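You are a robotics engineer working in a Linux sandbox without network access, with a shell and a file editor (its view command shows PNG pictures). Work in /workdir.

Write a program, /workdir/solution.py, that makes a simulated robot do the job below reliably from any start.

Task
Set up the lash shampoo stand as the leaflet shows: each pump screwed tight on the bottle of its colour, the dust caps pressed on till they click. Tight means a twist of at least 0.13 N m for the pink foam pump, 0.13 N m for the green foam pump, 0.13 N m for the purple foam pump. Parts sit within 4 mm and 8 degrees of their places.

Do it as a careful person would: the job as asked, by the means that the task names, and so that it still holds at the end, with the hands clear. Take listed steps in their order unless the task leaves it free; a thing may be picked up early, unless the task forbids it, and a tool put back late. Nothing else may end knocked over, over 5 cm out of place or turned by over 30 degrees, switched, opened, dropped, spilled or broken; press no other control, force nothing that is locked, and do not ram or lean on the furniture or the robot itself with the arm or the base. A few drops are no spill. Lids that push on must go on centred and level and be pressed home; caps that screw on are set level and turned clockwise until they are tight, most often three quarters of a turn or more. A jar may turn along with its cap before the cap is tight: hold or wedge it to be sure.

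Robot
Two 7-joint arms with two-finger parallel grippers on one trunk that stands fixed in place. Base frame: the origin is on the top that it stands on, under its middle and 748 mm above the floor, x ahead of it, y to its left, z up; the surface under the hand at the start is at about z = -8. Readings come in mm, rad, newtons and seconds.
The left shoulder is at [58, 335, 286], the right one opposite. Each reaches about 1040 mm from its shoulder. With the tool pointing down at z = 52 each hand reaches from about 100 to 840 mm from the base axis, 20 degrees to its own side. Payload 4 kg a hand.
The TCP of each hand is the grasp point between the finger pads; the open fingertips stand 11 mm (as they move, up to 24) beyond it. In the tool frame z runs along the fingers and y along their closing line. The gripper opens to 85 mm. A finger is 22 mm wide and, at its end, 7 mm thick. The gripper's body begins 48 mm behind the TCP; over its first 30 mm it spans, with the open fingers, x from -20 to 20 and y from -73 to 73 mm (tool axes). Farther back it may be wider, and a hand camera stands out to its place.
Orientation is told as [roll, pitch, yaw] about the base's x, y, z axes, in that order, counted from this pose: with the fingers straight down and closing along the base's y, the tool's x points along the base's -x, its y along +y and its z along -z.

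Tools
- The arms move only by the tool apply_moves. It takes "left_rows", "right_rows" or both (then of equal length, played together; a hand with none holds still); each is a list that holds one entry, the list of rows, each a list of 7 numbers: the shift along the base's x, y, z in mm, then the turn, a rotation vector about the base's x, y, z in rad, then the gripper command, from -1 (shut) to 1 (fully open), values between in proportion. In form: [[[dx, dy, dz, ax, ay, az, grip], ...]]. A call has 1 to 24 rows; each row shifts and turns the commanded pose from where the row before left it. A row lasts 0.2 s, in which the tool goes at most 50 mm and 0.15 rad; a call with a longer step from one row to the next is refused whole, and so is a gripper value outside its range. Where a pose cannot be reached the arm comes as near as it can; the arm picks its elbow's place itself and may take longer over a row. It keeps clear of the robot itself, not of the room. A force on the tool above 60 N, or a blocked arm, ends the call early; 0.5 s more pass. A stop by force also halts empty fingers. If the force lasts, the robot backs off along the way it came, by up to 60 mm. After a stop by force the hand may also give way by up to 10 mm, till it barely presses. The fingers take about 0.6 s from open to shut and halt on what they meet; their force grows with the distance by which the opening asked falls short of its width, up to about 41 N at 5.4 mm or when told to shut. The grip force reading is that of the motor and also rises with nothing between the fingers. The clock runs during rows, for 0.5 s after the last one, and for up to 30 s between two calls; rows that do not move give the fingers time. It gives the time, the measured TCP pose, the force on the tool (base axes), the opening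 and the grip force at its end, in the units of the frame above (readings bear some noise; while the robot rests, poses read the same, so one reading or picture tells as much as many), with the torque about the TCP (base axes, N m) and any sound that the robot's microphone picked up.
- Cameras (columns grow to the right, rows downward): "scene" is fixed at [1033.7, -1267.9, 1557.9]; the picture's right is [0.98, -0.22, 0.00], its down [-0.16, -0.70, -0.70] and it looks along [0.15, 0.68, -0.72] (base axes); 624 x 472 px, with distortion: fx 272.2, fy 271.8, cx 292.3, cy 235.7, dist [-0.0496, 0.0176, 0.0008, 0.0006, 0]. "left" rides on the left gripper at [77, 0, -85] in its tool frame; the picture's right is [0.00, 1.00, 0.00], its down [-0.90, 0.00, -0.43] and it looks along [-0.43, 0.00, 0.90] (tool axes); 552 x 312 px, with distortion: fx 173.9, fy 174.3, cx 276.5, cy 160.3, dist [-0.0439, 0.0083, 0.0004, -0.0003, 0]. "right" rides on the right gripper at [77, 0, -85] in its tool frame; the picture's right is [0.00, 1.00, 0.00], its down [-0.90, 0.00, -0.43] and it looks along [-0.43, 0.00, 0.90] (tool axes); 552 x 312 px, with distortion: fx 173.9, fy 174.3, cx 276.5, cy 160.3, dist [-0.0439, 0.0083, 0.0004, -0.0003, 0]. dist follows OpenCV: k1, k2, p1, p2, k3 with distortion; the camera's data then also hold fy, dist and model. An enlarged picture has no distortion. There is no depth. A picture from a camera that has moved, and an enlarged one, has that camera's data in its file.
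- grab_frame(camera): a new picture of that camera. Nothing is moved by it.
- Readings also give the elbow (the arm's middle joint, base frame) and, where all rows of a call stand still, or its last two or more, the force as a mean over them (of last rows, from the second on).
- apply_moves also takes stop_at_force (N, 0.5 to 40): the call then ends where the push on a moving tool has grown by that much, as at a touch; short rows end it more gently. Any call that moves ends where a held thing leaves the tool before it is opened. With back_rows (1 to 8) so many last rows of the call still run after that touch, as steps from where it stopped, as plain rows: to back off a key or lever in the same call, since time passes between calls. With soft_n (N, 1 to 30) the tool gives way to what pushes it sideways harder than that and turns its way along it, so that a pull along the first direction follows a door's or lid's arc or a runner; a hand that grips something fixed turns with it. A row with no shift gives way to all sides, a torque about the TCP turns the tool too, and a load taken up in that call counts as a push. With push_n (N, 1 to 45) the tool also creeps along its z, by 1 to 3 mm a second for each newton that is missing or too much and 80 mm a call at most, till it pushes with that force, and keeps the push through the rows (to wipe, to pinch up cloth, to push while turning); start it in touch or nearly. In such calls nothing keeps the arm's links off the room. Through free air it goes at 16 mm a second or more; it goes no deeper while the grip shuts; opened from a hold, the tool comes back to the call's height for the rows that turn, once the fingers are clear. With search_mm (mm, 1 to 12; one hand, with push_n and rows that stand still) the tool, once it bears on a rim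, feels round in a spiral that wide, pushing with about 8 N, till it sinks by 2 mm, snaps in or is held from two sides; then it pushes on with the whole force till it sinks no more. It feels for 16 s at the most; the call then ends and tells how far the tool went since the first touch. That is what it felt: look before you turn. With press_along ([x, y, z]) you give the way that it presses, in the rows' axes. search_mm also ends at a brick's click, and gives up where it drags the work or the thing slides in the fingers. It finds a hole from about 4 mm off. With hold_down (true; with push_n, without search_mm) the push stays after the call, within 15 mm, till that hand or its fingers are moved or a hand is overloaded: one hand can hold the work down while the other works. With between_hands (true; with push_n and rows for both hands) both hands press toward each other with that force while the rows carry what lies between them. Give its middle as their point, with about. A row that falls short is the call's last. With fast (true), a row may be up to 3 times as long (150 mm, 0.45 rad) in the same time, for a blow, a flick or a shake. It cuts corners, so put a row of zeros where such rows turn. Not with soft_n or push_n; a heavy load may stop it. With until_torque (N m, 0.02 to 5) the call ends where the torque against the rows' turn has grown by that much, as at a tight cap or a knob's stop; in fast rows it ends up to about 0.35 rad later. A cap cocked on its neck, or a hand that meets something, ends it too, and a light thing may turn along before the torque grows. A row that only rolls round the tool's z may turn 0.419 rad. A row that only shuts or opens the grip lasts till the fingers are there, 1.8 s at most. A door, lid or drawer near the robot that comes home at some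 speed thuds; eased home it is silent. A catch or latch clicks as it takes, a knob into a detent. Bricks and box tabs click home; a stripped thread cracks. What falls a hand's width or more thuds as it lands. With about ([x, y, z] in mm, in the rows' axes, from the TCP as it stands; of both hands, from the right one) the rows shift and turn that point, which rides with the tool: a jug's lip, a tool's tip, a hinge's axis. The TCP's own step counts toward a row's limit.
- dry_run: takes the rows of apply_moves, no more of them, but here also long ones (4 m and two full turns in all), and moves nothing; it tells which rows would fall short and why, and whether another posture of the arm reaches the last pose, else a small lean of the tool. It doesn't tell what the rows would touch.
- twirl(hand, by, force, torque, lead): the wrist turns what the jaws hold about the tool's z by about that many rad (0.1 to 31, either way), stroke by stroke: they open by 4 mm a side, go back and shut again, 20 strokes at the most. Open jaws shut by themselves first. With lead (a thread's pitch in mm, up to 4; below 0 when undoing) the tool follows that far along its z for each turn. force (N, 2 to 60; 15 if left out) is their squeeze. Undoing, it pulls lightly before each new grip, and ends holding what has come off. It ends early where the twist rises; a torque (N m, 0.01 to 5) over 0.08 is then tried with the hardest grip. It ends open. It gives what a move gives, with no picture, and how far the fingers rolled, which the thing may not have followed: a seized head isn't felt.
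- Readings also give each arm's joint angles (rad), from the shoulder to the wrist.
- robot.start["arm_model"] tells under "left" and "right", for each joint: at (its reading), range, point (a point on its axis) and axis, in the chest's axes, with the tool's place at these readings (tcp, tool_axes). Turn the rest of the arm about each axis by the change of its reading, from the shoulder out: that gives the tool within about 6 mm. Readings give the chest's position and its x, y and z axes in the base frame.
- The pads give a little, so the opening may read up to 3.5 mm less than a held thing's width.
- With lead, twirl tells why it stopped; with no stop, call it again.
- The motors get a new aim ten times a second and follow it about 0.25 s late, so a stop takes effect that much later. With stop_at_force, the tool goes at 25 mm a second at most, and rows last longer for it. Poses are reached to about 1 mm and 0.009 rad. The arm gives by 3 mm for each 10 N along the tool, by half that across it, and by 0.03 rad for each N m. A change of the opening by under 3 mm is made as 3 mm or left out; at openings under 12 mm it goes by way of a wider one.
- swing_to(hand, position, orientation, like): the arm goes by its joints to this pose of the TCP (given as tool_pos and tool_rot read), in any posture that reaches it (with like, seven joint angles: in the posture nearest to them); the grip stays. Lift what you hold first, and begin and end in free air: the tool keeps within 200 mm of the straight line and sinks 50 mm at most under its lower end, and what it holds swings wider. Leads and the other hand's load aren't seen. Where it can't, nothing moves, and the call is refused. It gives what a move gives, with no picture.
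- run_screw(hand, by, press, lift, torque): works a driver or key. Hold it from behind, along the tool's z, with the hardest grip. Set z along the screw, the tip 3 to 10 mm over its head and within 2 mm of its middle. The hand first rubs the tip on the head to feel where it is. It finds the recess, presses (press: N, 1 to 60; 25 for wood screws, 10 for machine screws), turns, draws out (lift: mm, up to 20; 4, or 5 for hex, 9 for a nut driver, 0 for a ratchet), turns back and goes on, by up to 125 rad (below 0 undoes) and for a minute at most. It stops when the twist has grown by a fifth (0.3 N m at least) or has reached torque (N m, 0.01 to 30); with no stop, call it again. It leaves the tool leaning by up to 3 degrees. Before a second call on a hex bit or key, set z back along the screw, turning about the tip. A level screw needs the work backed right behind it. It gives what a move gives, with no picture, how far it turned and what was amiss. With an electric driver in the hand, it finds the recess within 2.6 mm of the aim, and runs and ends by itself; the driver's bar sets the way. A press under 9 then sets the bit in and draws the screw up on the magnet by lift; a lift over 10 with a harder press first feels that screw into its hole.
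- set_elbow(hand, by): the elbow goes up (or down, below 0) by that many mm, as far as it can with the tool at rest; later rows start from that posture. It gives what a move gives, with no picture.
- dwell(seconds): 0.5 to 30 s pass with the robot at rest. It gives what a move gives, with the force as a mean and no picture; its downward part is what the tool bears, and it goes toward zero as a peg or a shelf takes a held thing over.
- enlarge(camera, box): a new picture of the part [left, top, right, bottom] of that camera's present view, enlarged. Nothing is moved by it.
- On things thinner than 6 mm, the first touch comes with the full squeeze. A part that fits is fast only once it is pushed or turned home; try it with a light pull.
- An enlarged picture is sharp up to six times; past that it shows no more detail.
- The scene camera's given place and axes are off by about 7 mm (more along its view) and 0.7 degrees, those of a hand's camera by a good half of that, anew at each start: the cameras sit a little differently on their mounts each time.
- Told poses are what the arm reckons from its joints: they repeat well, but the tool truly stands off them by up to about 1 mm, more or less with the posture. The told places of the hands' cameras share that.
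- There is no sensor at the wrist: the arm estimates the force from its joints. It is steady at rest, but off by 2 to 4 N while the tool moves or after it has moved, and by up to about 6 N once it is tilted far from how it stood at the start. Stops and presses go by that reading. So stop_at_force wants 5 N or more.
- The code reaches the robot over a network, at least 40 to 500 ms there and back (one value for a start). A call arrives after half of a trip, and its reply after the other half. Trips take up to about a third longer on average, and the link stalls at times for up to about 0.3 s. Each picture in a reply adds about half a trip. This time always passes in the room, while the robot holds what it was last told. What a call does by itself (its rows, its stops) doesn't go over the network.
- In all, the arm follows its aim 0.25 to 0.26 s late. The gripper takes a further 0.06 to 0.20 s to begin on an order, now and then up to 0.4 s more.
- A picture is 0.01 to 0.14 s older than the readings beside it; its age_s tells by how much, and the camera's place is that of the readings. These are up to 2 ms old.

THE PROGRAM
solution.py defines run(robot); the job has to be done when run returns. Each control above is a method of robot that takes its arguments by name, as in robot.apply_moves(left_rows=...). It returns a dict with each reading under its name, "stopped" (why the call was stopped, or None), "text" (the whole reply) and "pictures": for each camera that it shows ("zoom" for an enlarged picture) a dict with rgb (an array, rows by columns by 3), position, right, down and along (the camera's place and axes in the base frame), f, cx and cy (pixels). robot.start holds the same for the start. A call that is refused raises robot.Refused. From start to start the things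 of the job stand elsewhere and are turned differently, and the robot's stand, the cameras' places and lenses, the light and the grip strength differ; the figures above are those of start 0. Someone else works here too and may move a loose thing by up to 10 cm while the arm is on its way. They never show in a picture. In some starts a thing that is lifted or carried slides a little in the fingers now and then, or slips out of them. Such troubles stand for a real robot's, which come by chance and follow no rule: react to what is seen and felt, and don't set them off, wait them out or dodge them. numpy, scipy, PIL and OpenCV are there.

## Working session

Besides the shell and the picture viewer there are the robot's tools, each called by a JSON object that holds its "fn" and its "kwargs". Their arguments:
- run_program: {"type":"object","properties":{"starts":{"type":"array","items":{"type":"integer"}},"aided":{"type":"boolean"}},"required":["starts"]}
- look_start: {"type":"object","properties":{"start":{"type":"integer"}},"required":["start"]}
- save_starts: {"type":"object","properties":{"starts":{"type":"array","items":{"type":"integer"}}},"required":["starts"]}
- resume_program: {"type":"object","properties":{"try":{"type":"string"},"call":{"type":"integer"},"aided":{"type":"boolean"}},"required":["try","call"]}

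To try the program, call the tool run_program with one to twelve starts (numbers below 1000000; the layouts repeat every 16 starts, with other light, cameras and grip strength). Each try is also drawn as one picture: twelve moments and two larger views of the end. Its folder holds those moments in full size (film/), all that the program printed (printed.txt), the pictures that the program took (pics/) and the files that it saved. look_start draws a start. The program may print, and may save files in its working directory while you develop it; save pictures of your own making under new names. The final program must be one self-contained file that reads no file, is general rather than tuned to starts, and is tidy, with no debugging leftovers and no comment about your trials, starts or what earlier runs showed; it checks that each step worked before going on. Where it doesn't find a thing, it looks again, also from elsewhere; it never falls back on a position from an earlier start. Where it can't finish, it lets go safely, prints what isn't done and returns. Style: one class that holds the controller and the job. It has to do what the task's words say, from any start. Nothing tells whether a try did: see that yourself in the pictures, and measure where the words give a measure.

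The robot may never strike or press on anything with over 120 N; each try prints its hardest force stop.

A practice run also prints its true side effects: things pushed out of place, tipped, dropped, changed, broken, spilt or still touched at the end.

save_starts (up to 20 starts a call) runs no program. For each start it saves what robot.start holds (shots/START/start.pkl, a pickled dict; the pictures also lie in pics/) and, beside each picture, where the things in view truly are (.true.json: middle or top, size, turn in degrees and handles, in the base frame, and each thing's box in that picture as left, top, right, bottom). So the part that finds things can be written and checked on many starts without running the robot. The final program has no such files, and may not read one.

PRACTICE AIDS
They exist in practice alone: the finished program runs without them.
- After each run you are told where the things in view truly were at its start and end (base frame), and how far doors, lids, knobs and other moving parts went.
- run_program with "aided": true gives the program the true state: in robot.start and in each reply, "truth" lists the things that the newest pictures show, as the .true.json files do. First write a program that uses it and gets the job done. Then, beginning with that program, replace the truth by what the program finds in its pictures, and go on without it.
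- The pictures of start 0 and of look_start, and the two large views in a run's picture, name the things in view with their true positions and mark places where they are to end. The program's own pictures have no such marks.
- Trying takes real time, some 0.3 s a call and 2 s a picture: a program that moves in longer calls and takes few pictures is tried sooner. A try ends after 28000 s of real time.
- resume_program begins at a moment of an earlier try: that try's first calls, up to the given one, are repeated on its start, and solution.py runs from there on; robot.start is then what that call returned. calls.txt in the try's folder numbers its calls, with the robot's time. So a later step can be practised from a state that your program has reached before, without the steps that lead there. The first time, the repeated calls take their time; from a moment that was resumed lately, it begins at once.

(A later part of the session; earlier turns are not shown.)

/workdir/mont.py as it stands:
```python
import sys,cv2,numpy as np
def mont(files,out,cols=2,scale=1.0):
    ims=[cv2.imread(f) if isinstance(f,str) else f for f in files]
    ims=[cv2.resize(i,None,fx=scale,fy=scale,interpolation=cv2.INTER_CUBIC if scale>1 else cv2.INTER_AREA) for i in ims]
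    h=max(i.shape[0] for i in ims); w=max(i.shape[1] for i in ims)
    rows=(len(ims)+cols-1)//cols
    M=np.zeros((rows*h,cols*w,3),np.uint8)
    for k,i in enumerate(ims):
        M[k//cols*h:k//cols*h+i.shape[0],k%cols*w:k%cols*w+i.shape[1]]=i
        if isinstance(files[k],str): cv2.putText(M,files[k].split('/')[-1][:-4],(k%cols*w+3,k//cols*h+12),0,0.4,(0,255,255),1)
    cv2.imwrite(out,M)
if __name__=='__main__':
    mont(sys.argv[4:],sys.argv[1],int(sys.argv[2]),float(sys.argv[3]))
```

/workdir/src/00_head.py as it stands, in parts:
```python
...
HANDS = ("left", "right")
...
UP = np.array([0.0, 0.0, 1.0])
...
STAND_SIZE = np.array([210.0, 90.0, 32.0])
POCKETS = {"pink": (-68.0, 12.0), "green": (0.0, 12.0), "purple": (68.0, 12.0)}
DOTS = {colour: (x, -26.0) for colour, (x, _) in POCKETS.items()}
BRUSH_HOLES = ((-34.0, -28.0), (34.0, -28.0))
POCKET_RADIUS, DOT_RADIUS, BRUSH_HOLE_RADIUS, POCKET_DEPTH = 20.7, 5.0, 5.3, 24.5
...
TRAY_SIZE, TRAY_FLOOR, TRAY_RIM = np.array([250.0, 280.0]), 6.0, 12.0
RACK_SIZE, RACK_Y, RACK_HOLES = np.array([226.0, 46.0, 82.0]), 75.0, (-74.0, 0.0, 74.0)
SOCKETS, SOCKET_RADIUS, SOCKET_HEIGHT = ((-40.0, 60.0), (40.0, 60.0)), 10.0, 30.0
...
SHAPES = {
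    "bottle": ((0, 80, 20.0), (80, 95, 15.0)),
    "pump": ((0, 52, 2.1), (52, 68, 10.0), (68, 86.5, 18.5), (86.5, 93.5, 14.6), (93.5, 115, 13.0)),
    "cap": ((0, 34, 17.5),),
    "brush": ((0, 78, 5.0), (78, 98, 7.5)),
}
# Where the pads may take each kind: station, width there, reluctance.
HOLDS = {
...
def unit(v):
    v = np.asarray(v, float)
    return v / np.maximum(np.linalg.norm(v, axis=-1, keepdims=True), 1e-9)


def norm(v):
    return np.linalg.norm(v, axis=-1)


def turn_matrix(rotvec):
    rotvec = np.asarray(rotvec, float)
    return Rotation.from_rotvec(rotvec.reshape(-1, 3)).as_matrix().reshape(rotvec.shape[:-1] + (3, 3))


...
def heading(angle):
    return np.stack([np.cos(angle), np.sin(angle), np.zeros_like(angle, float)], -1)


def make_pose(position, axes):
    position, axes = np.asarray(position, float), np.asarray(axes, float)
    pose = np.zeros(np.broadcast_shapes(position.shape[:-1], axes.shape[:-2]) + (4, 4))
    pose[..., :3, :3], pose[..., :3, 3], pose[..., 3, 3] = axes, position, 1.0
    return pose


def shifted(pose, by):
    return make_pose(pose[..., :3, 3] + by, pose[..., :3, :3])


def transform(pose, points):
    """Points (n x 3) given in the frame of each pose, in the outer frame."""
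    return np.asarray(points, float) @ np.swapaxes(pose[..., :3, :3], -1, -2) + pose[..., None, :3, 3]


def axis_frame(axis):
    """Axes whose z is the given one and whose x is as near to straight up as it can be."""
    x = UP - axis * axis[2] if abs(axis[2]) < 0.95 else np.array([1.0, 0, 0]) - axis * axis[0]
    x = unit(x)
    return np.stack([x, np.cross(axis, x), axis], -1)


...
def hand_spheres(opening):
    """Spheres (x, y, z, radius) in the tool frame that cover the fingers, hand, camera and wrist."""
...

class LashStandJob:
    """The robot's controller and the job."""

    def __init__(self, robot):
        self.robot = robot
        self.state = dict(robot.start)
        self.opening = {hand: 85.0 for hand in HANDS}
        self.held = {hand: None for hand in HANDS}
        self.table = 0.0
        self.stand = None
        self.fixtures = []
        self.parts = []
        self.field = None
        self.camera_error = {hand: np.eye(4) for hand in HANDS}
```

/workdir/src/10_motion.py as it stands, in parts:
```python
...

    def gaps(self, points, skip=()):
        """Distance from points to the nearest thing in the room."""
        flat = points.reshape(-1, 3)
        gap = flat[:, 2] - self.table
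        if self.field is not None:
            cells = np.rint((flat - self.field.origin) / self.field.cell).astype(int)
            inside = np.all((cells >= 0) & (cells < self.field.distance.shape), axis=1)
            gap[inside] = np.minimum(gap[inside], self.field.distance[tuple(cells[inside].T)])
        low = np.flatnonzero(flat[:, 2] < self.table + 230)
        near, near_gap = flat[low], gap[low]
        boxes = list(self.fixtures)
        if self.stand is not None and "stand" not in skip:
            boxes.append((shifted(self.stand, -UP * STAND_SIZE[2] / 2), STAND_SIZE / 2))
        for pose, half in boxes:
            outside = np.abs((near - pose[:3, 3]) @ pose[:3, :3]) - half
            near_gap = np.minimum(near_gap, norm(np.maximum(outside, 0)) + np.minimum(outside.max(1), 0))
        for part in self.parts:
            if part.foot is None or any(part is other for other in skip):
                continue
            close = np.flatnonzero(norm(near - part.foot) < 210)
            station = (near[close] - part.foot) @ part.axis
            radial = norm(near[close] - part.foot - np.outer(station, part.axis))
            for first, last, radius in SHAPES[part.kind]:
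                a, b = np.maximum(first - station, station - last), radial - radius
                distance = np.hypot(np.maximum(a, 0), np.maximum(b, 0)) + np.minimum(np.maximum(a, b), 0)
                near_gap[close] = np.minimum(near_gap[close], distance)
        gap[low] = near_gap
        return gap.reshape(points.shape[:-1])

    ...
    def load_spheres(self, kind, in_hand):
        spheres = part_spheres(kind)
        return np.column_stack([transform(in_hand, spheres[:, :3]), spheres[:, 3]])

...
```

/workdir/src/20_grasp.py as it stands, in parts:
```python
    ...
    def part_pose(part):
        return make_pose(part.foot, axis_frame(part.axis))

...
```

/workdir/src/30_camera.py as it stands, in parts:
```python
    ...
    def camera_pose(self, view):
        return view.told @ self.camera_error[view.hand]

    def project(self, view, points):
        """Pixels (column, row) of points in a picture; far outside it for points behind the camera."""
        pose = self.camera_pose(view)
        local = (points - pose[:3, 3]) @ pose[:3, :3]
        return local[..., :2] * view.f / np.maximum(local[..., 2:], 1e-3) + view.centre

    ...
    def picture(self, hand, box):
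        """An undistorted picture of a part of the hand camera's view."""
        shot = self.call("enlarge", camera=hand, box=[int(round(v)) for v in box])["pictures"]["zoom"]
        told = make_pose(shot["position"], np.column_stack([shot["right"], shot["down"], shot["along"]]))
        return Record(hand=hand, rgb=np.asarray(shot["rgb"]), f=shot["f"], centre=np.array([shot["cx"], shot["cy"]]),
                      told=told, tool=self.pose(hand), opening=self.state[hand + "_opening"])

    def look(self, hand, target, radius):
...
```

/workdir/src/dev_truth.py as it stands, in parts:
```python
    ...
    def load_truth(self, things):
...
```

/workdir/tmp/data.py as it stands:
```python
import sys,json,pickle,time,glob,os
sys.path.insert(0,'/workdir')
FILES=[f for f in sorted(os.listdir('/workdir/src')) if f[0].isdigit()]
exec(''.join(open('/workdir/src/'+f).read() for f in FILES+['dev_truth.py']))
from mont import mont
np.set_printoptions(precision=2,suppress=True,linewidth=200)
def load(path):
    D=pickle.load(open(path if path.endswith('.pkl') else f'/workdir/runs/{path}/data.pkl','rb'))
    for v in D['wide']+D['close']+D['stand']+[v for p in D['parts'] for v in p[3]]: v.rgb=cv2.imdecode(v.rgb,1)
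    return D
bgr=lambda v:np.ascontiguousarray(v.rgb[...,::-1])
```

View /workdir/tmp/m2.png

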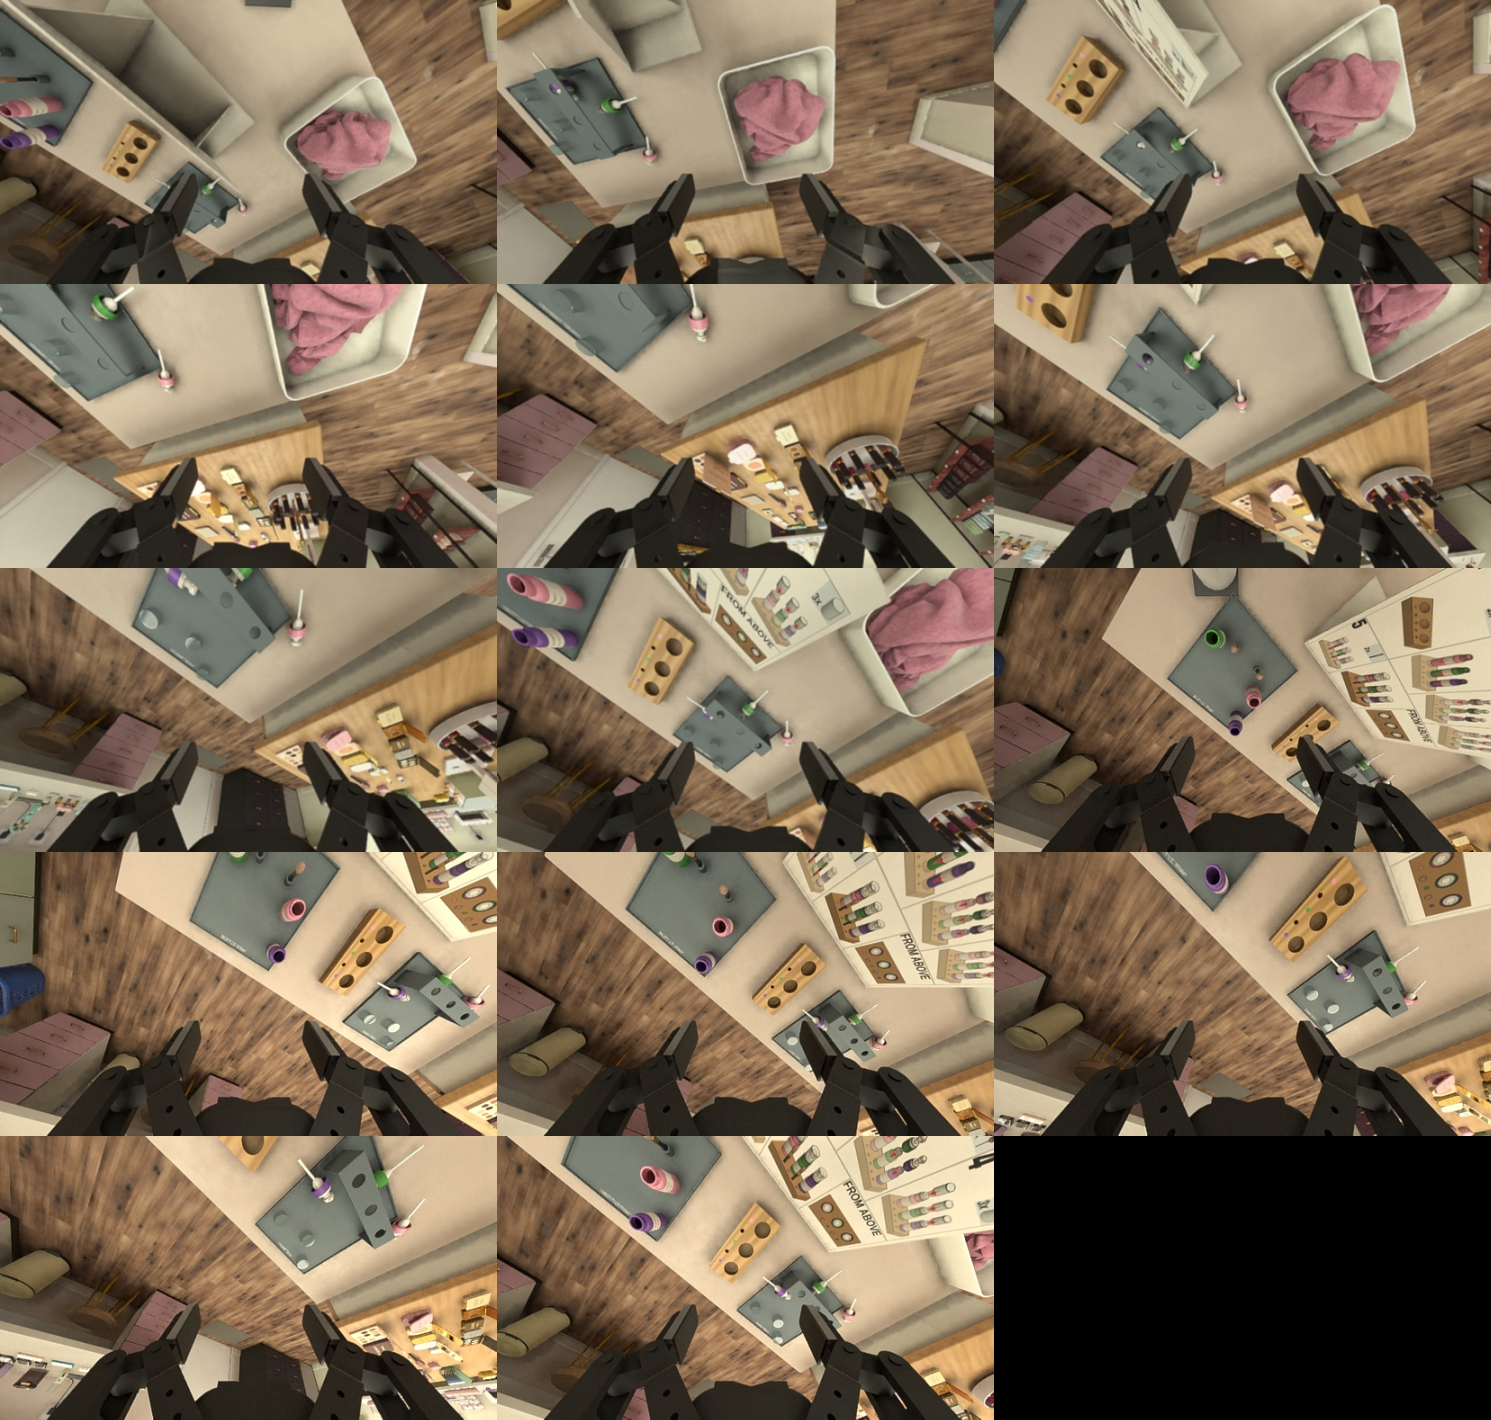

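View /workdir/tmp/m.png

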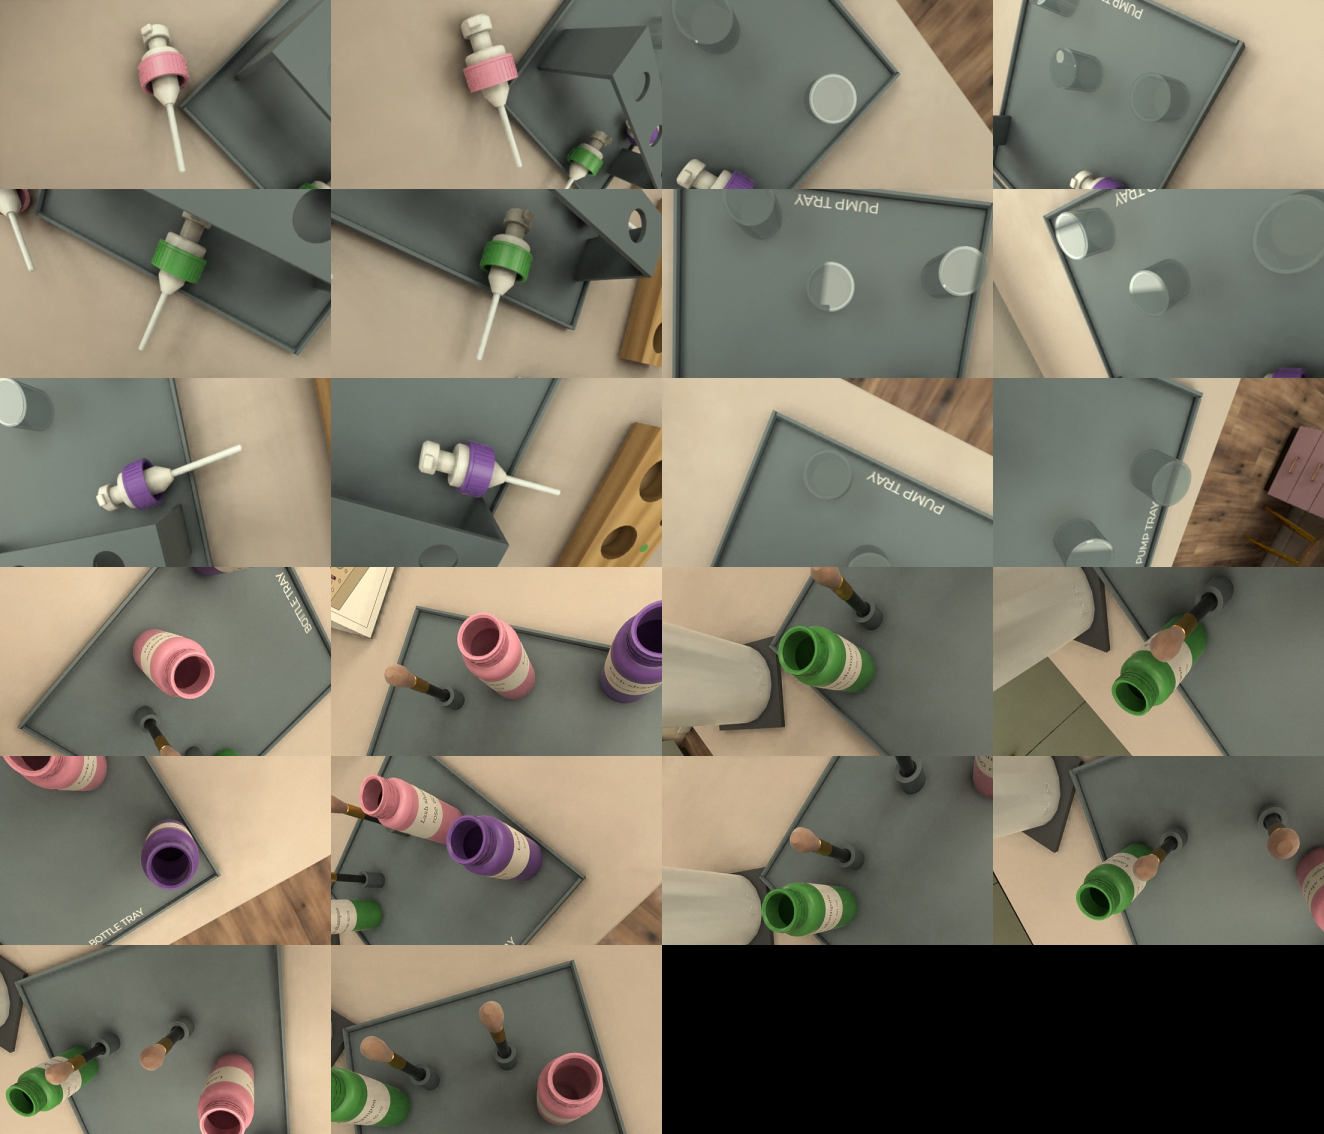

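```bash
cd /workdir && python3 - <<'E'
exec(open('/workdir/tmp/data.py').read())
D=load('027_start21')
V=[D['stand'][i] for i in (0,2,6,8)]+[p[3][0] for p in D['parts'] if p[0]=='pump'][:2]+[p[3][1] for p in D['parts'] if p[0]=='bottle'][:1]+[p[3][1] for p in D['parts'] if p[0]=='brush'][:1]
mont([bgr(v) for v in V],'tmp/m.png',2,1.3)
print([(round(v.f),v.rgb.shape) for v in V])
E
```

```text
[(352, (315, 552, 3)), (352, (315, 552, 3)), (354, (315, 552, 3)), (354, (315, 552, 3)), (421, (315, 552, 3)), (419, (315, 552, 3)), (417, (315, 552, 3)), (419, (315, 552, 3))]
```

View /workdir/tmp/m.png

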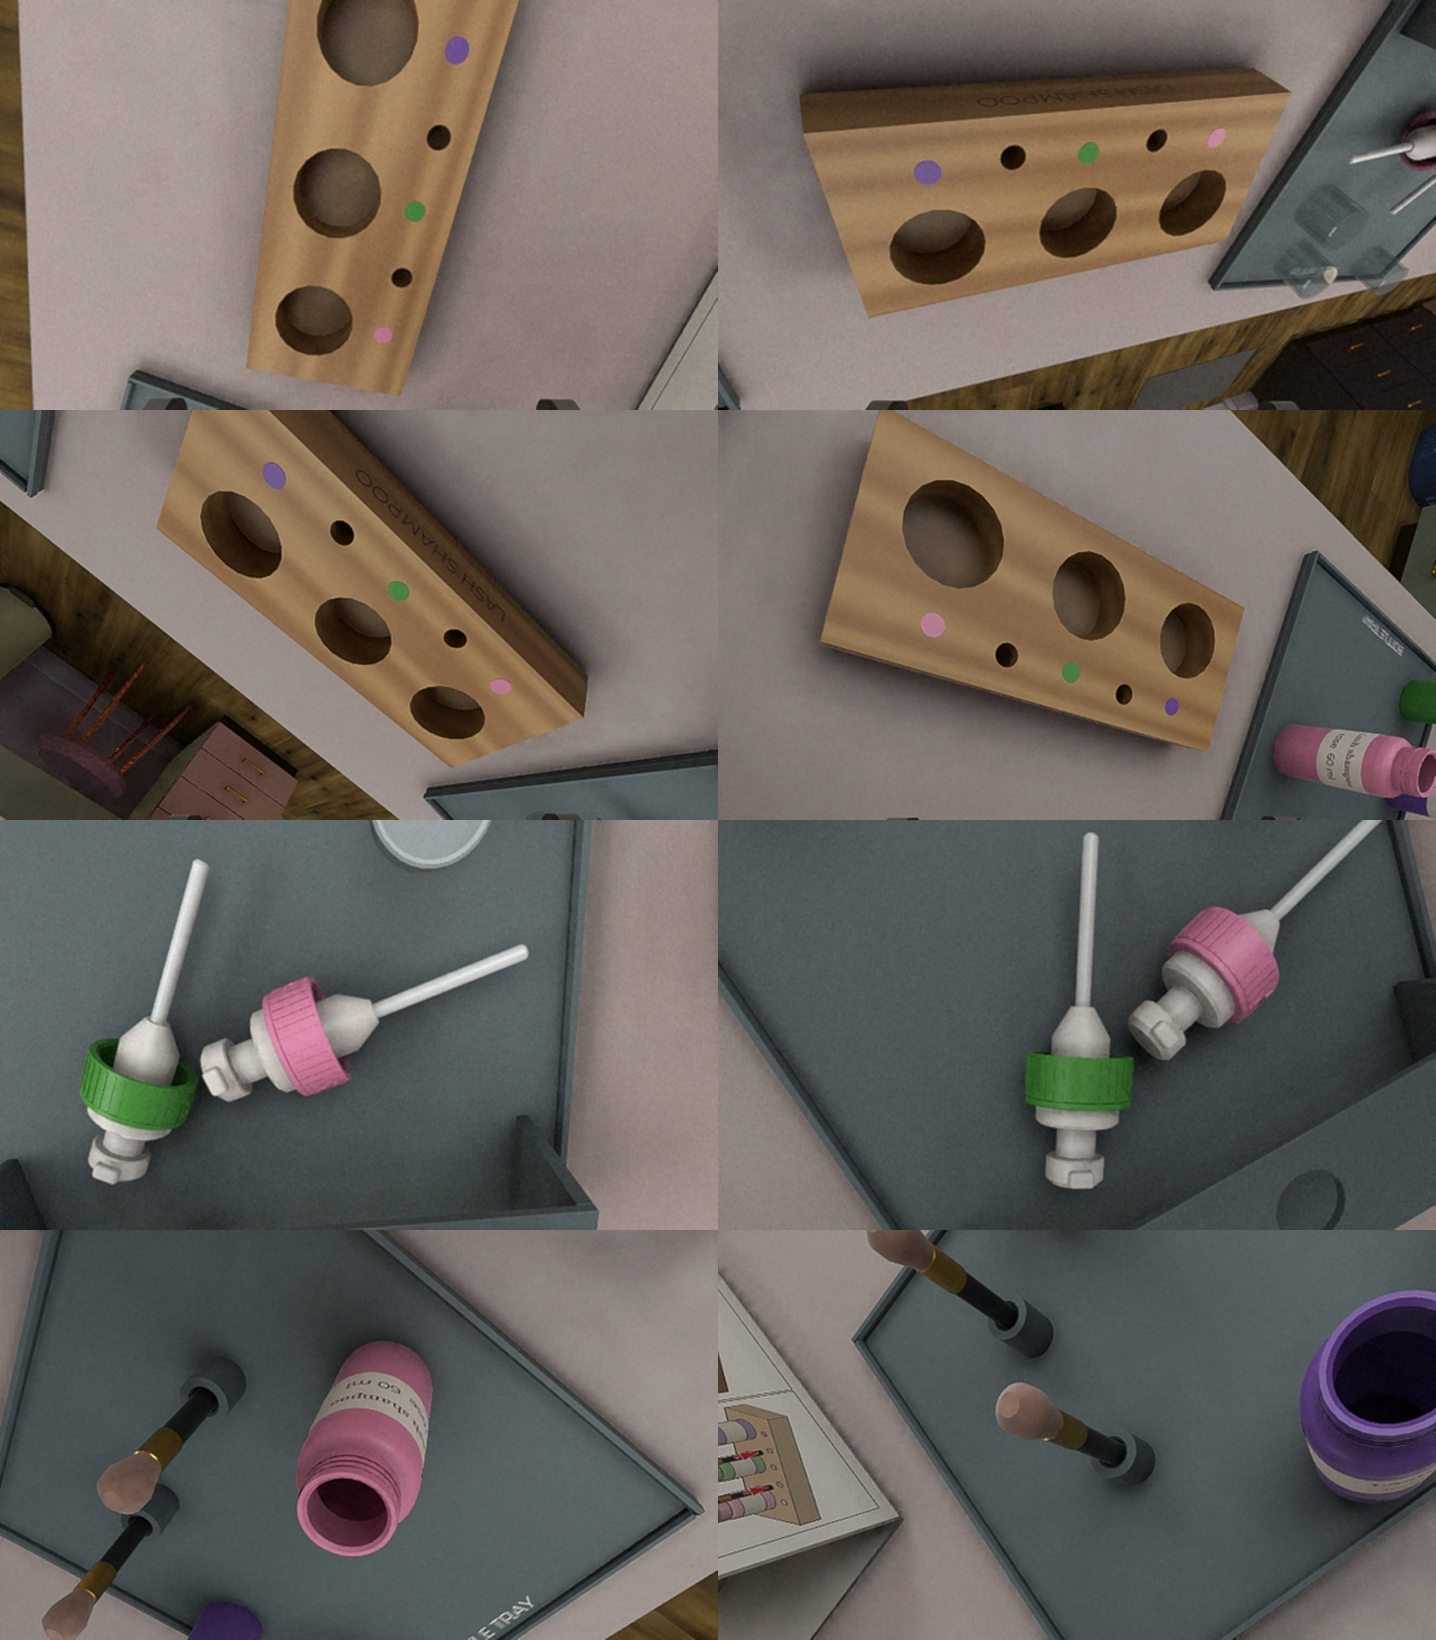

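```bash
cd /workdir && python3 - <<'E'
s=open('src/00_head.py').read()
s=s.replace('''# Where the pads may take each kind''','''# The same more finely, for the cameras: the outer surface and the circles that show, as stations and radii.
PROFILES = {
    "bottle": ((0, 17.5), (3, 20), (76, 20), (82, 15), (95, 15)),
    "pump": ((0, 2.1), (52, 2.1), (52, 5), (61, 10), (68, 10), (68, 18.5), (86.5, 18.5), (86.5, 14.6), (93.5, 14.6),
             (93.5, 7), (103, 7), (103, 10.2), (113, 10.2)),
    "cap": ((0, 17.5), (34, 17.5)),
    "brush": ((0, 4.5), (60, 4.5), (60, 5), (78, 5), (88, 7.5), (98, 3)),
}
RIMS = {
    "bottle": ((95, 15), (95, 11.7), (39, 20), (69, 20), (2, 19.5)),
    "pump": ((0, 2.1), (68, 18.5), (86.5, 18.5), (86.5, 14.6), (93.5, 14.6), (103, 10.2), (113, 10.2)),
    "cap": ((0, 17.5), (34, 17.5)),
    "brush": ((0, 4.5), (60, 5), (78, 5)),
}
# Where the pads may take each kind''')
s=s.replace('''class LashStandJob:''','''def ring(x, y, z, radius):
    """Points and tangents (n x 6) of a level circle."""
    out = heading(np.linspace(0, 2 * np.pi, int(8 + 1.6 * radius), endpoint=False))
    return np.hstack([(x, y, z) + radius * out, np.cross(UP, out)])


def rectangle(x, y, z, size):
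    """Points and tangents (n x 6) of a level rectangle."""
    corners = (x, y, z) + np.array([(-1, -1, 0), (1, -1, 0), (1, 1, 0), (-1, 1, 0)]) * (size[0] / 2, size[1] / 2, 0)
    return np.array([(*point, *unit(b - a)) for a, b in zip(corners, np.roll(corners, -1, 0))
                     for point in np.linspace(a, b, int(norm(b - a) / 8))[1:-1]])


def fixed_edges(kind):
    """The edges of the stand or a tray that show from above, in its own frame."""
    if kind == "stand":
        circles = ((POCKETS.values(), POCKET_RADIUS), (DOTS.values(), DOT_RADIUS), (BRUSH_HOLES, BRUSH_HOLE_RADIUS))
        return np.vstack([rectangle(0, 0, 0, STAND_SIZE)]
                         + [ring(x, y, 0, radius) for places, radius in circles for x, y in places])
    if kind == "pump tray":
        extras = [rectangle(0, RACK_Y, RACK_SIZE[2], RACK_SIZE)]
    else:
        extras = [ring(x, y, SOCKET_HEIGHT, SOCKET_RADIUS) for x, y in SOCKETS]
    return np.vstack([rectangle(0, 0, TRAY_RIM, TRAY_SIZE)] + extras)


def part_edges(kind, eye):
    """The outline and rims of a part that an eye sees; all in the part's frame."""
    stations, radii = np.array(PROFILES[kind], float).T
    edges = [ring(0, 0, station, radius) for station, radius in RIMS[kind]]
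    for first, last, inner, outer in zip(stations, stations[1:], radii, radii[1:]):
        slope = (outer - inner) / max(last - first, 1e-6)
        cosine = (inner + slope * (eye[2] - first)) / max(norm(eye[:2]), 1e-6)
        if last > first and abs(cosine) < 1:
            share = np.linspace(0, 1, int((last - first) / 2.5) + 3)[1:-1, None]
            for out in heading(np.arctan2(eye[1], eye[0]) + np.arccos(cosine) * np.array([1, -1])):
                a, b = first * UP + inner * out, last * UP + outer * out
                edges.append(np.hstack([a + share * (b - a), np.tile(unit(b - a), (len(share), 1))]))
    edges = np.vstack(edges)
    rays = edges[:, None, :3] + np.geomspace(1, 90, 22)[:, None] * unit(eye - edges[:, :3])[:, None]
    inside = norm(rays[..., :2]) < np.interp(rays[..., 2], stations, radii, left=0, right=0) - 0.25
    return edges[~inside.any(1) & (norm(np.cross(edges[:, 3:], unit(eye - edges[:, :3]))) > 0.3)]


def edge_map(rgb):
    """Per pixel: the squared contrast of the edge there times the cosine and sine of twice its direction."""
    smooth = cv2.GaussianBlur(rgb.astype(np.float32), (0, 0), 1.0)
    bands = cv2.transform(smooth, np.array([[0.33, 0.34, 0.33], [0.7, -0.7, 0], [0, -0.7, 0.7]]))
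    across, down = (cv2.Sobel(bands, -1, *order, scale=1 / 8) for order in ((1, 0), (0, 1)))
    light = cv2.blur(bands[..., 0], (11, 11)) + 40
    return np.dstack([(down ** 2 - across ** 2).sum(2), -2 * (across * down).sum(2)]) / light[..., None] ** 2


def sample(image, pixels):
    """Values of an image at pixels (n x m x 2); zero outside it."""
    return cv2.remap(image, pixels.astype(np.float32), None, cv2.INTER_LINEAR)


def twisted(pose, twist, about):
    """A pose after a shift and a turn (six numbers) about a point."""
    axes = turn_matrix(twist[3:])
    return make_pose(about + twist[:3] - axes @ about, axes) @ pose


class LashStandJob:''')
s=s.replace('''        self.camera_error = {hand: np.eye(4) for hand in HANDS}
''','''        self.camera_error = {hand: np.eye(4) for hand in HANDS}
        self.sightings = []
        self.random = np.random.default_rng(0)
''')
open('src/00_head.py','w').write(s)
s=open('src/30_camera.py').read()
s=s.replace('''        return Record(hand=hand, rgb=np.asarray(shot["rgb"]), f=shot["f"], centre=np.array([shot["cx"], shot["cy"]]),
                      told=told, tool=self.pose(hand), opening=self.state[hand + "_opening"])
''','''        return self.prepare(Record(hand=hand, rgb=np.asarray(shot["rgb"]), f=shot["f"], told=told, tool=self.pose(hand),
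                                   centre=np.array([shot["cx"], shot["cy"]]), opening=self.state[hand + "_opening"]))

    @staticmethod
    def prepare(view):
        """Adds to a picture its edges, their noise, and the spheres that cover the fingers in it."""
        view.edges = edge_map(view.rgb)
        view.noise = max(np.percentile(norm(view.edges[::3, ::3]), 35) ** 0.5, 0.002)
        spheres = hand_spheres(view.opening)
        spheres = spheres[spheres[:, 2] > -80]
        view.fingers = np.column_stack([transform(view.tool, spheres[:, :3]), spheres[:, 3]])
        return view
''')
open('src/30_camera.py','w').write(s)
s=open('src/10_motion.py').read()
s=s.replace('''        boxes = list(self.fixtures)
        if self.stand is not None and "stand" not in skip:
            boxes.append((shifted(self.stand, -UP * STAND_SIZE[2] / 2), STAND_SIZE / 2))
        for pose, half in boxes:
''','''        for pose, half in self.boxes(skip):
''')
s=s.replace('''    def gaps(self''','''    def boxes(self, skip):
        """The trays' pieces and the stand, each as its middle's pose and half its size."""
        if self.stand is None or "stand" in skip:
            return self.fixtures
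        return self.fixtures + [(shifted(self.stand, -UP * STAND_SIZE[2] / 2), STAND_SIZE / 2)]

    def gaps(self''')
open('src/10_motion.py','w').write(s)
s=open('tmp/data.py').read()
s=s.replace("v.rgb=cv2.imdecode(v.rgb,1)","v.rgb=cv2.imdecode(v.rgb,1); LashStandJob.prepare(v)")
s+='''
RUNS=['026_start0']+[f'027_start{i}' for i in range(17,29)]
def job(D):
    return LashStandJob(Record(start=dict(D['start'])))
def draw(j,v,kind,pose,skip=(),im=None,z=1):
    im=cv2.resize(bgr(v),None,fx=z,fy=z,interpolation=cv2.INTER_CUBIC) if im is None else im
    e=j.visible_edges(v,kind,pose,skip)
    for p in j.project(v,e[:,:3]): cv2.circle(im,tuple(np.rint(((p+.5)*z-.5)*16).astype(int)),10,(0,255,255),-1,cv2.LINE_AA,4)
    return im
'''
open('tmp/data.py','w').write(s)
E
cat > src/35_fit.py <<'E'
    # ------------------------------------------------------------------ fitting shapes to pictures

    def hidden(self, eye, points, skip, spheres=()):
        """Whether a known thing, or one of the spheres, stands between the eye and each point."""
        way, length = unit(eye - points), norm(eye - points)
        spheres = np.vstack([np.reshape(spheres, (-1, 4))] + [
            self.load_spheres(part.kind, self.part_pose(part)) for part in self.parts
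            if part.foot is not None and not any(part is other for other in skip)
            and norm(part.foot - points.mean(0)) < 330])
        along = way @ spheres[:, :3].T - (way * points).sum(1)[:, None]
        apart = (points ** 2).sum(1)[:, None] - 2 * points @ spheres[:, :3].T + (spheres[:, :3] ** 2).sum(1)
        blocked = (apart - np.maximum(along, 0) ** 2 < spheres[:, 3] ** 2).any(1)
        for pose, half in self.boxes(skip):
            start, step = (points - pose[:3, 3]) @ pose[:3, :3], way @ pose[:3, :3] + 1e-9
            ends = np.sort([(-half - start) / step, (half - start) / step], 0)
            blocked |= np.maximum(ends[0].max(1), 4) < np.minimum(ends[1].min(1), length)
        return blocked

    def visible_edges(self, view, kind, pose, skip):
        """Points and tangents, in the base frame, of the edges of a thing that should show in a picture."""
        eye = self.camera_pose(view)[:3, 3]
        edges = part_edges(kind, (eye - pose[:3, 3]) @ pose[:3, :3]) if kind in PROFILES else fixed_edges(kind)
        edges = np.hstack([transform(pose, edges[:, :3]), edges[:, 3:] @ pose[:3, :3].T])
        pixels = self.project(view, edges[:, :3])
        edges = edges[np.all((pixels > 4) & (pixels < np.array(view.rgb.shape[1::-1]) - 5), axis=1)]
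        return edges[~self.hidden(eye, edges[:, :3], [kind, *skip], view.fingers)] if len(edges) else edges

    def probe(self, view, edges, offsets):
        """How clearly the picture shows each edge (0 to 1) when it is moved sideways by each offset."""
        points, tangents = edges[:, :3], edges[:, 3:]
        normals = unit(np.cross(points - self.camera_pose(view)[:3, 3], tangents))
        step = self.project(view, points + tangents) - self.project(view, points)
        angle = 2 * np.arctan2(step[:, 1:], step[:, :1])
        found = sample(view.edges, self.project(view, points[:, None] + offsets[:, None] * normals[:, None]))
        contrast = np.sqrt(np.maximum(found[..., 0] * np.cos(angle) + found[..., 1] * np.sin(angle), 0))
        pixel = norm(points[0] - self.camera_pose(view)[:3, 3]) / view.f
        peak = ndimage.maximum_filter1d(contrast, 2 * int(2 * pixel / (offsets[1] - offsets[0])) + 3, axis=1) + 1e-9
        return (contrast / peak) ** 4 * peak ** 2 / (peak ** 2 + (3 * view.noise) ** 2), normals

    def fit(self, kind, pose, views, freedom, skip=(), rounds=(1.0, 0.35, 0.15)):
        """Moves a thing till its edges lie on those in the pictures; returns its pose and how well they do.

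        The rows of 'freedom' are the shifts and turns by which it may be off."""
        middle = transform(pose, [UP * SHAPES[kind][-1][1] * 0.6 if kind in SHAPES else np.zeros(3)])[0]
        score = 0.0
        for scale in rounds:
            seen = [(view, self.visible_edges(view, kind, pose, skip)) for view in views]
            seen = [(view, edges) for view, edges in seen if len(edges) > 5]
            if not seen:
                return pose, 0.0
            reach = max(2.5 * scale * (norm(freedom[:, :3]) + 40 * norm(freedom[:, 3:])).max(), 4.0)
            offsets = np.linspace(-reach, reach, 81)
            table, normals = map(np.vstack, zip(*(self.probe(view, edges, offsets) for view, edges in seen)))
            table -= table.mean(1, keepdims=True)
            arms = np.vstack([edges[:, :3] for _, edges in seen]) - middle
            slopes = np.hstack([normals, np.cross(arms, normals)]) @ freedom.T * 40 / reach
            mean, spread = np.zeros(len(freedom)), scale ** 2 * np.eye(len(freedom))
            for blur in (3.0, 2.0, 1.2, 0.7, 0.4, 0.2):
                trials = self.random.multivariate_normal(mean, spread, 60 * len(freedom))
                columns = 40 + trials @ slopes.T
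                spots = np.dstack([columns, np.broadcast_to(np.arange(len(table)), columns.shape)])
                scores = sample(ndimage.gaussian_filter1d(table, blur, axis=1), spots).mean(1)
                best = trials[np.argsort(-scores)[:8 * len(freedom)]]
                mean, spread = best.mean(0), 0.8 * np.atleast_2d(np.cov(best.T)) + 0.2 * spread
            pose, score = twisted(pose, mean @ freedom, middle), scores.max() * len(table) / (len(table) + 30)
        return pose, score

    def edge_rays(self, view, pose):
        """The stand's edges in its own frame, and the rays in the camera's frame along which a picture shows them."""
        edges, offsets = self.visible_edges(view, "stand", pose, ()), np.linspace(-2, 2, 41)
        table, normals = self.probe(view, edges, offsets)
        best = table.argmax(1)
        clear = (table.max(1) > 0.5) & (np.abs(offsets[best]) < 1.9)
        found = edges[:, :3] + offsets[best, None] * normals
        edges = np.hstack([edges[:, :3] - pose[:3, 3], edges[:, 3:]]).reshape(-1, 3) @ pose[:3, :3]
        return edges.reshape(-1, 6)[clear], unit(transform(np.linalg.inv(self.camera_pose(view)), found))[clear]

    def calibrate(self, views):
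        """Finds the stand's pose, and how each hand camera sits on its mount, from pictures of the stand."""
        for size in (5.0, 1.0):
            matches = []
            for view in views:
                pose, score = self.fit("stand", self.stand, [view], np.diag([size] * 3 + [size / 250] * 3))
                if score > 0.3:
                    matches.append((view, *self.edge_rays(view, pose)))

            def unpack(x):
                errors = {hand: twisted(np.eye(4), x[k:k + 6] * ((1,) * 3 + (0.003,) * 3), np.zeros(3))
                          for hand, k in zip(HANDS, (0, 6))}
                return errors, twisted(self.stand, np.r_[x[12:15], 0, 0, x[15] * 0.01], self.stand[:3, 3])

            def misses(x):
                errors, stand = unpack(x)
                result = [x[:12] * 0.15]
                for view, edges, rays in matches:
                    camera = np.linalg.inv(stand) @ view.told @ errors[view.hand]
                    across = unit(np.cross(rays @ camera[:3, :3].T, edges[:, 3:]))
                    result.append(((edges[:, :3] - camera[:3, 3]) * across).sum(1))
                return np.concatenate(result)

            solution = least_squares(misses, np.zeros(16), loss="soft_l1", f_scale=0.5)
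            self.camera_error, self.stand = unpack(solution.x)
        self.table = self.stand[2, 3] - STAND_SIZE[2]
        return solution, matches

E
cat > tmp/t_cal.py <<'E'
exec(open('/workdir/tmp/data.py').read())
C={}
for r in RUNS:
    D=load(r); j=job(D); j.load_truth(D['truth']); T=j.stand.copy()
    j.stand=twisted(j.stand,np.array([2,-2,3,0,0,.02]),T[:3,3])
    t=time.time(); s,m=j.calibrate(D['stand'])
    sc=[]
    for v in D['stand']:
        p,q=j.fit('stand',j.stand,[v],np.diag([1,1,0,0,0,0.])[:2]); sc.append(norm(p[:3,3]-j.stand[:3,3]))
    print(r,len(D['stand']),len(m),'%.1fs'%(time.time()-t),'rms %.2f'%np.median(abs(s.fun)),s.x[:12].round(1),'err',(j.stand-T)[:3,3],np.array(sc).round(1))
    C[r]=(j.camera_error,j.stand)
pickle.dump(C,open('/workdir/tmp/cal.pkl','wb'))
E
python3 tmp/t_cal.py
```

```text
026_start0 10 10 1.3s rms 0.26 [-4.8 -4.6  6.2  1.6  1.1  1.5  2.1 -3.7  5.   2.6  1.5 -0.9] err [-0.14  1.61 -0.61] [0.1 0.8 0.4 0.  0.2 0.3 0.3 0.6 0.6 0.2]
027_start17 10 10 1.4s rms 0.16 [ 0.8 -2.9  6.7  0.4 -0.9 -0.4  6.  -3.9 -6.4  4.5  3.1 -0.3] err [ 0.39 -0.13 -0.19] [0.1 0.  0.2 0.3 0.1 0.  0.4 0.3 0.1 0.3]
027_start18 10 10 1.2s rms 0.17 [-2.2 -1.1  1.1  1.4  1.1  0.5 -1.   0.2 -3.1 -0.2 -1.3 -0.6] err [ 0.4  -0.53 -0.19] [0.3 0.4 0.2 0.1 0.2 0.1 0.4 0.1 0.2 0.3]
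027_start19 10 10 1.3s rms 0.31 [-0.4  4.3 -2.5  0.9  1.8  1.7  2.  -0.2  0.5 -2.5  1.2 -1.7] err [ 0.05 -0.1   0.48] [0.5 0.7 0.5 0.4 0.1 0.7 0.9 0.8 0.5 0. ]
027_start20 10 10 1.2s rms 0.15 [ 1.8  0.9  5.1  2.   2.6  1.   2.  -2.2  1.5  1.5 -3.6 -0.2] err [-0.18 -0.07 -0.45] [0.2 0.1 0.1 0.3 0.1 0.2 0.1 0.  0.  0.1]
027_start21 10 10 1.2s rms 0.25 [-1.2  0.5  5.1 -3.  -0.4 -2.5 -1.9 -0.2 -0.2  2.3 -0.8 -0.1] err [ 0.39 -0.01 -0.11] [0.3 0.5 0.9 0.  0.5 0.2 0.5 0.6 0.2 0.4]
027_start22 10 10 1.3s rms 0.29 [-3.5  5.1 -4.6 -0.3  0.6 -0.6  0.6 -1.7  2.9  1.9  2.1  3.9] err [-0.39  0.74  0.81] [0.3 0.2 0.8 0.  0.4 0.5 0.8 0.3 0.7 0.8]
027_start23 10 10 1.1s rms 0.25 [ 1.4 -1.9  4.9 -2.2  0.6  0.3 -1.2 -1.3  1.6 -1.5  2.5 -0.2] err [ 0.83  0.4  -0.18] [0.3 0.3 0.6 0.  0.5 0.8 0.3 0.6 0.5 0.2]
027_start24 10 10 1.2s rms 0.36 [-1.   1.6 -5.   0.  -0.2 -0.4  3.1  2.4 -2.9  1.2  0.6  2.7] err [-0.39  0.68 -0.61] [0.7 0.9 0.7 0.4 0.2 0.4 0.7 0.6 0.6 0.5]
027_start25 10 10 1.2s rms 0.17 [-2.7 -3.5 -3.9 -0.9  2.   0.6 -2.7 -1.4  2.4 -0.2 -0.8 -0.7] err [-0.32  1.   -0.34] [0.2 0.2 0.  0.3 0.2 0.1 0.4 0.1 0.5 0.1]
027_start26 10 10 1.2s rms 0.17 [-0.6 -4.2 -1.9  0.5  1.5  1.7  1.1 -2.8 -6.9 -0.4 -0.5  2.2] err [-0.03  0.1  -0.35] [0.2 0.1 0.1 0.2 0.1 0.1 0.1 0.2 0.2 0. ]
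027_start27 10 10 1.2s rms 0.18 [-0.2 -3.2  0.6  1.4 -0.5  2.2 -1.3 -1.9 -3.5 -3.1  1.1  0.5] err [-0.68  0.35  0.01] [0.2 0.2 0.5 0.1 0.3 0.2 0.2 0.3 0.3 0.5]
027_start28 10 10 1.2s rms 0.25 [ 2.   1.1 -4.4  2.8  1.7 -2.6  3.4 -2.   7.9  0.7  2.3 -3. ] err [-0.21  0.13 -0.06] [0.6 0.8 0.6 0.3 0.6 0.3 0.1 0.4 0.  0.4]
```

```bash
cd /workdir && cat > tmp/t_parts.py <<'E'
exec(open('/workdir/tmp/data.py').read())
C=pickle.load(open('/workdir/tmp/cal.pkl','rb')); ims={}; R={}
rng=np.random.default_rng(1)
for r in RUNS:
    D=load(r); j=job(D); j.load_truth(D['truth']); j.camera_error,j.stand=C[r]
    P=list(j.parts)
    for kind,col,c,V in D['parts']:
        if not V: continue
        p=min(P,key=lambda p:norm(p.foot+p.axis*SHAPES[p.kind][-1][1]/2-c)); L=SHAPES[kind][-1][1]
        t=time.time()
        if kind=='pump':
            best=None; a0=np.arctan2(p.axis[1],p.axis[0])
            for a in a0+np.arange(4)*np.pi/2:
                ax=heading(a)*norm(p.axis[:2])+UP*p.axis[2]; pose=make_pose(c-ax*L/2,axis_frame(ax))
                fr=np.vstack([np.eye(6)[:3]*3,np.c_[np.zeros((2,3)),pose[:3,:2].T*.1]])
                q=j.fit(kind,pose,V,fr,[p])
                if best is None or q[1]>best[1]: best=q
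            pose,s=best
        else:
            pose,s=j.fit(kind,shifted(j.part_pose(p),np.r_[rng.normal(0,2,2),0]),V,np.diag([3,3,1.5,0,0,0])[:3],[p])
        e=transform(pose,[UP*L/2])[0]-c
        R.setdefault(kind,[]).append([*e,s,time.time()-t])
        if kind=='pump': print(r,col,e,round(s,2),p.axis[2].round(2),pose[2,2].round(2))
        for v in V:
            m=j.project(v,c); im=draw(j,v,kind,pose,[p],z=2.5); x,y=(m*2.5).astype(int); im=np.pad(im,((400,400),(400,400),(0,0)))[y+150:y+650,x+150:x+650]
            ims.setdefault(kind,[]).append(im)
for k,a in R.items():
    a=np.array(a); print(k,'mean',a.mean(0),'std',a.std(0),'max',abs(a).max(0),'min score',a[:,3].min())
mont([ims[k][i] for k in ims for i in (1,20,41)],'/workdir/tmp/m.png',3,1)
E
python3 tmp/t_parts.py
```

```text
026_start0 pink [-0.05 -1.18  1.36] 0.25 0.0 -0.02
026_start0 green [-2.28 -0.9   1.44] 0.31 0.0 -0.02
026_start0 purple [-1.16  1.17 -0.41] 0.29 0.0 0.0
027_start17 pink [ 0.35 -0.33  0.42] 0.22 -0.28 -0.28
027_start17 green [0.27 0.93 1.34] 0.23 0.0 0.01
027_start17 purple [-0.81 -0.65  0.96] 0.32 0.0 -0.02
027_start18 pink [-0.71 -0.18  0.97] 0.26 -0.28 -0.3
027_start18 green [ 0.02  0.74 -1.25] 0.16 0.0 -0.12
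027_start18 purple [-0.1  -0.48 -0.33] 0.23 0.0 -0.07
027_start19 pink [ 0.48 -0.07  1.73] 0.27 0.0 0.02
027_start19 green [ 0.67 -0.21  2.59] 0.28 0.0 -0.01
027_start19 purple [ 2.18 -0.37  0.97] 0.36 0.0 -0.01
027_start20 pink [ 0.07 -0.1   0.59] 0.33 0.0 -0.01
027_start20 green [1.2  0.05 0.14] 0.29 0.0 -0.01
027_start20 purple [ 0.98 -0.93  0.79] 0.21 -0.37 -0.38
027_start21 pink [ 1.21 -0.24  2.3 ] 0.27 0.0 0.01
027_start21 green [0.37 0.86 0.7 ] 0.29 0.0 -0.02
027_start21 purple [1.04 1.24 0.88] 0.34 0.0 -0.0
027_start22 pink [-1.37  0.42 -1.18] 0.17 -0.28 -0.16
027_start22 green [-1.13  0.87  1.55] 0.24 -0.03 -0.05
027_start22 purple [-0.14  0.97  1.45] 0.26 0.0 0.02
027_start23 pink [0.48 0.25 0.19] 0.22 -0.28 -0.27
027_start23 green [0.46 1.03 0.08] 0.27 0.0 0.02
027_start23 purple [ 0.2  -0.08  0.27] 0.25 -0.28 -0.3
027_start24 pink [0.24 0.06 0.5 ] 0.22 0.0 -0.0
027_start24 green [ 0.63 -0.48  3.48] 0.31 0.0 -0.01
027_start24 purple [ 3.32  0.25 -3.12] 0.14 -0.28 -0.39
027_start25 pink [-1.08  0.84 -0.15] 0.25 0.0 -0.0
027_start25 green [ 0.59  1.59 -0.62] 0.3 0.0 0.06
027_start25 purple [-0.97  2.08 -0.02] 0.23 0.0 0.02
027_start26 pink [ 0.79  0.6  -0.32] 0.31 -0.07 -0.02
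027_start26 green [-0.77  0.07  0.53] 0.31 0.0 -0.0
027_start26 purple [0.62 0.63 0.38] 0.26 0.07 0.08
027_start27 pink [-0.76 -0.24  0.69] 0.32 0.0 -0.01
027_start27 green [0.2  0.92 1.31] 0.24 0.0 -0.03
027_start27 purple [-0.25 -0.36  1.21] 0.26 0.0 -0.02
027_start28 pink [-0.84  1.62  1.67] 0.24 0.0 -0.01
027_start28 green [-0.64  3.95  0.71] 0.27 0.0 0.03
027_start28 purple [0.71 0.88 1.32] 0.25 0.0 -0.02
pump mean [0.1  0.39 0.64 0.26 0.19] std [1.01 0.95 1.13 0.05 0.02] max [3.32 3.95 3.48 0.36 0.22] min score 0.13615550637148077
cap mean [ 0.25  0.26 -1.5   0.29  0.02] std [0.51 0.59 0.82 0.05 0.  ] max [1.14 1.7  3.7  0.36 0.03] min score 0.19297099235316997
bottle mean [ 0.02  0.27 -1.01  0.3   0.03] std [0.61 0.61 0.86 0.03 0.  ] max [2.18 1.91 3.63 0.38 0.04] min score 0.2144375297728378
brush mean [-0.05  0.21 -1.66  0.35  0.02] std [0.64 0.44 1.11 0.03 0.  ] max [1.78 1.49 4.45 0.41 0.03] min score 0.2976835208210062
```

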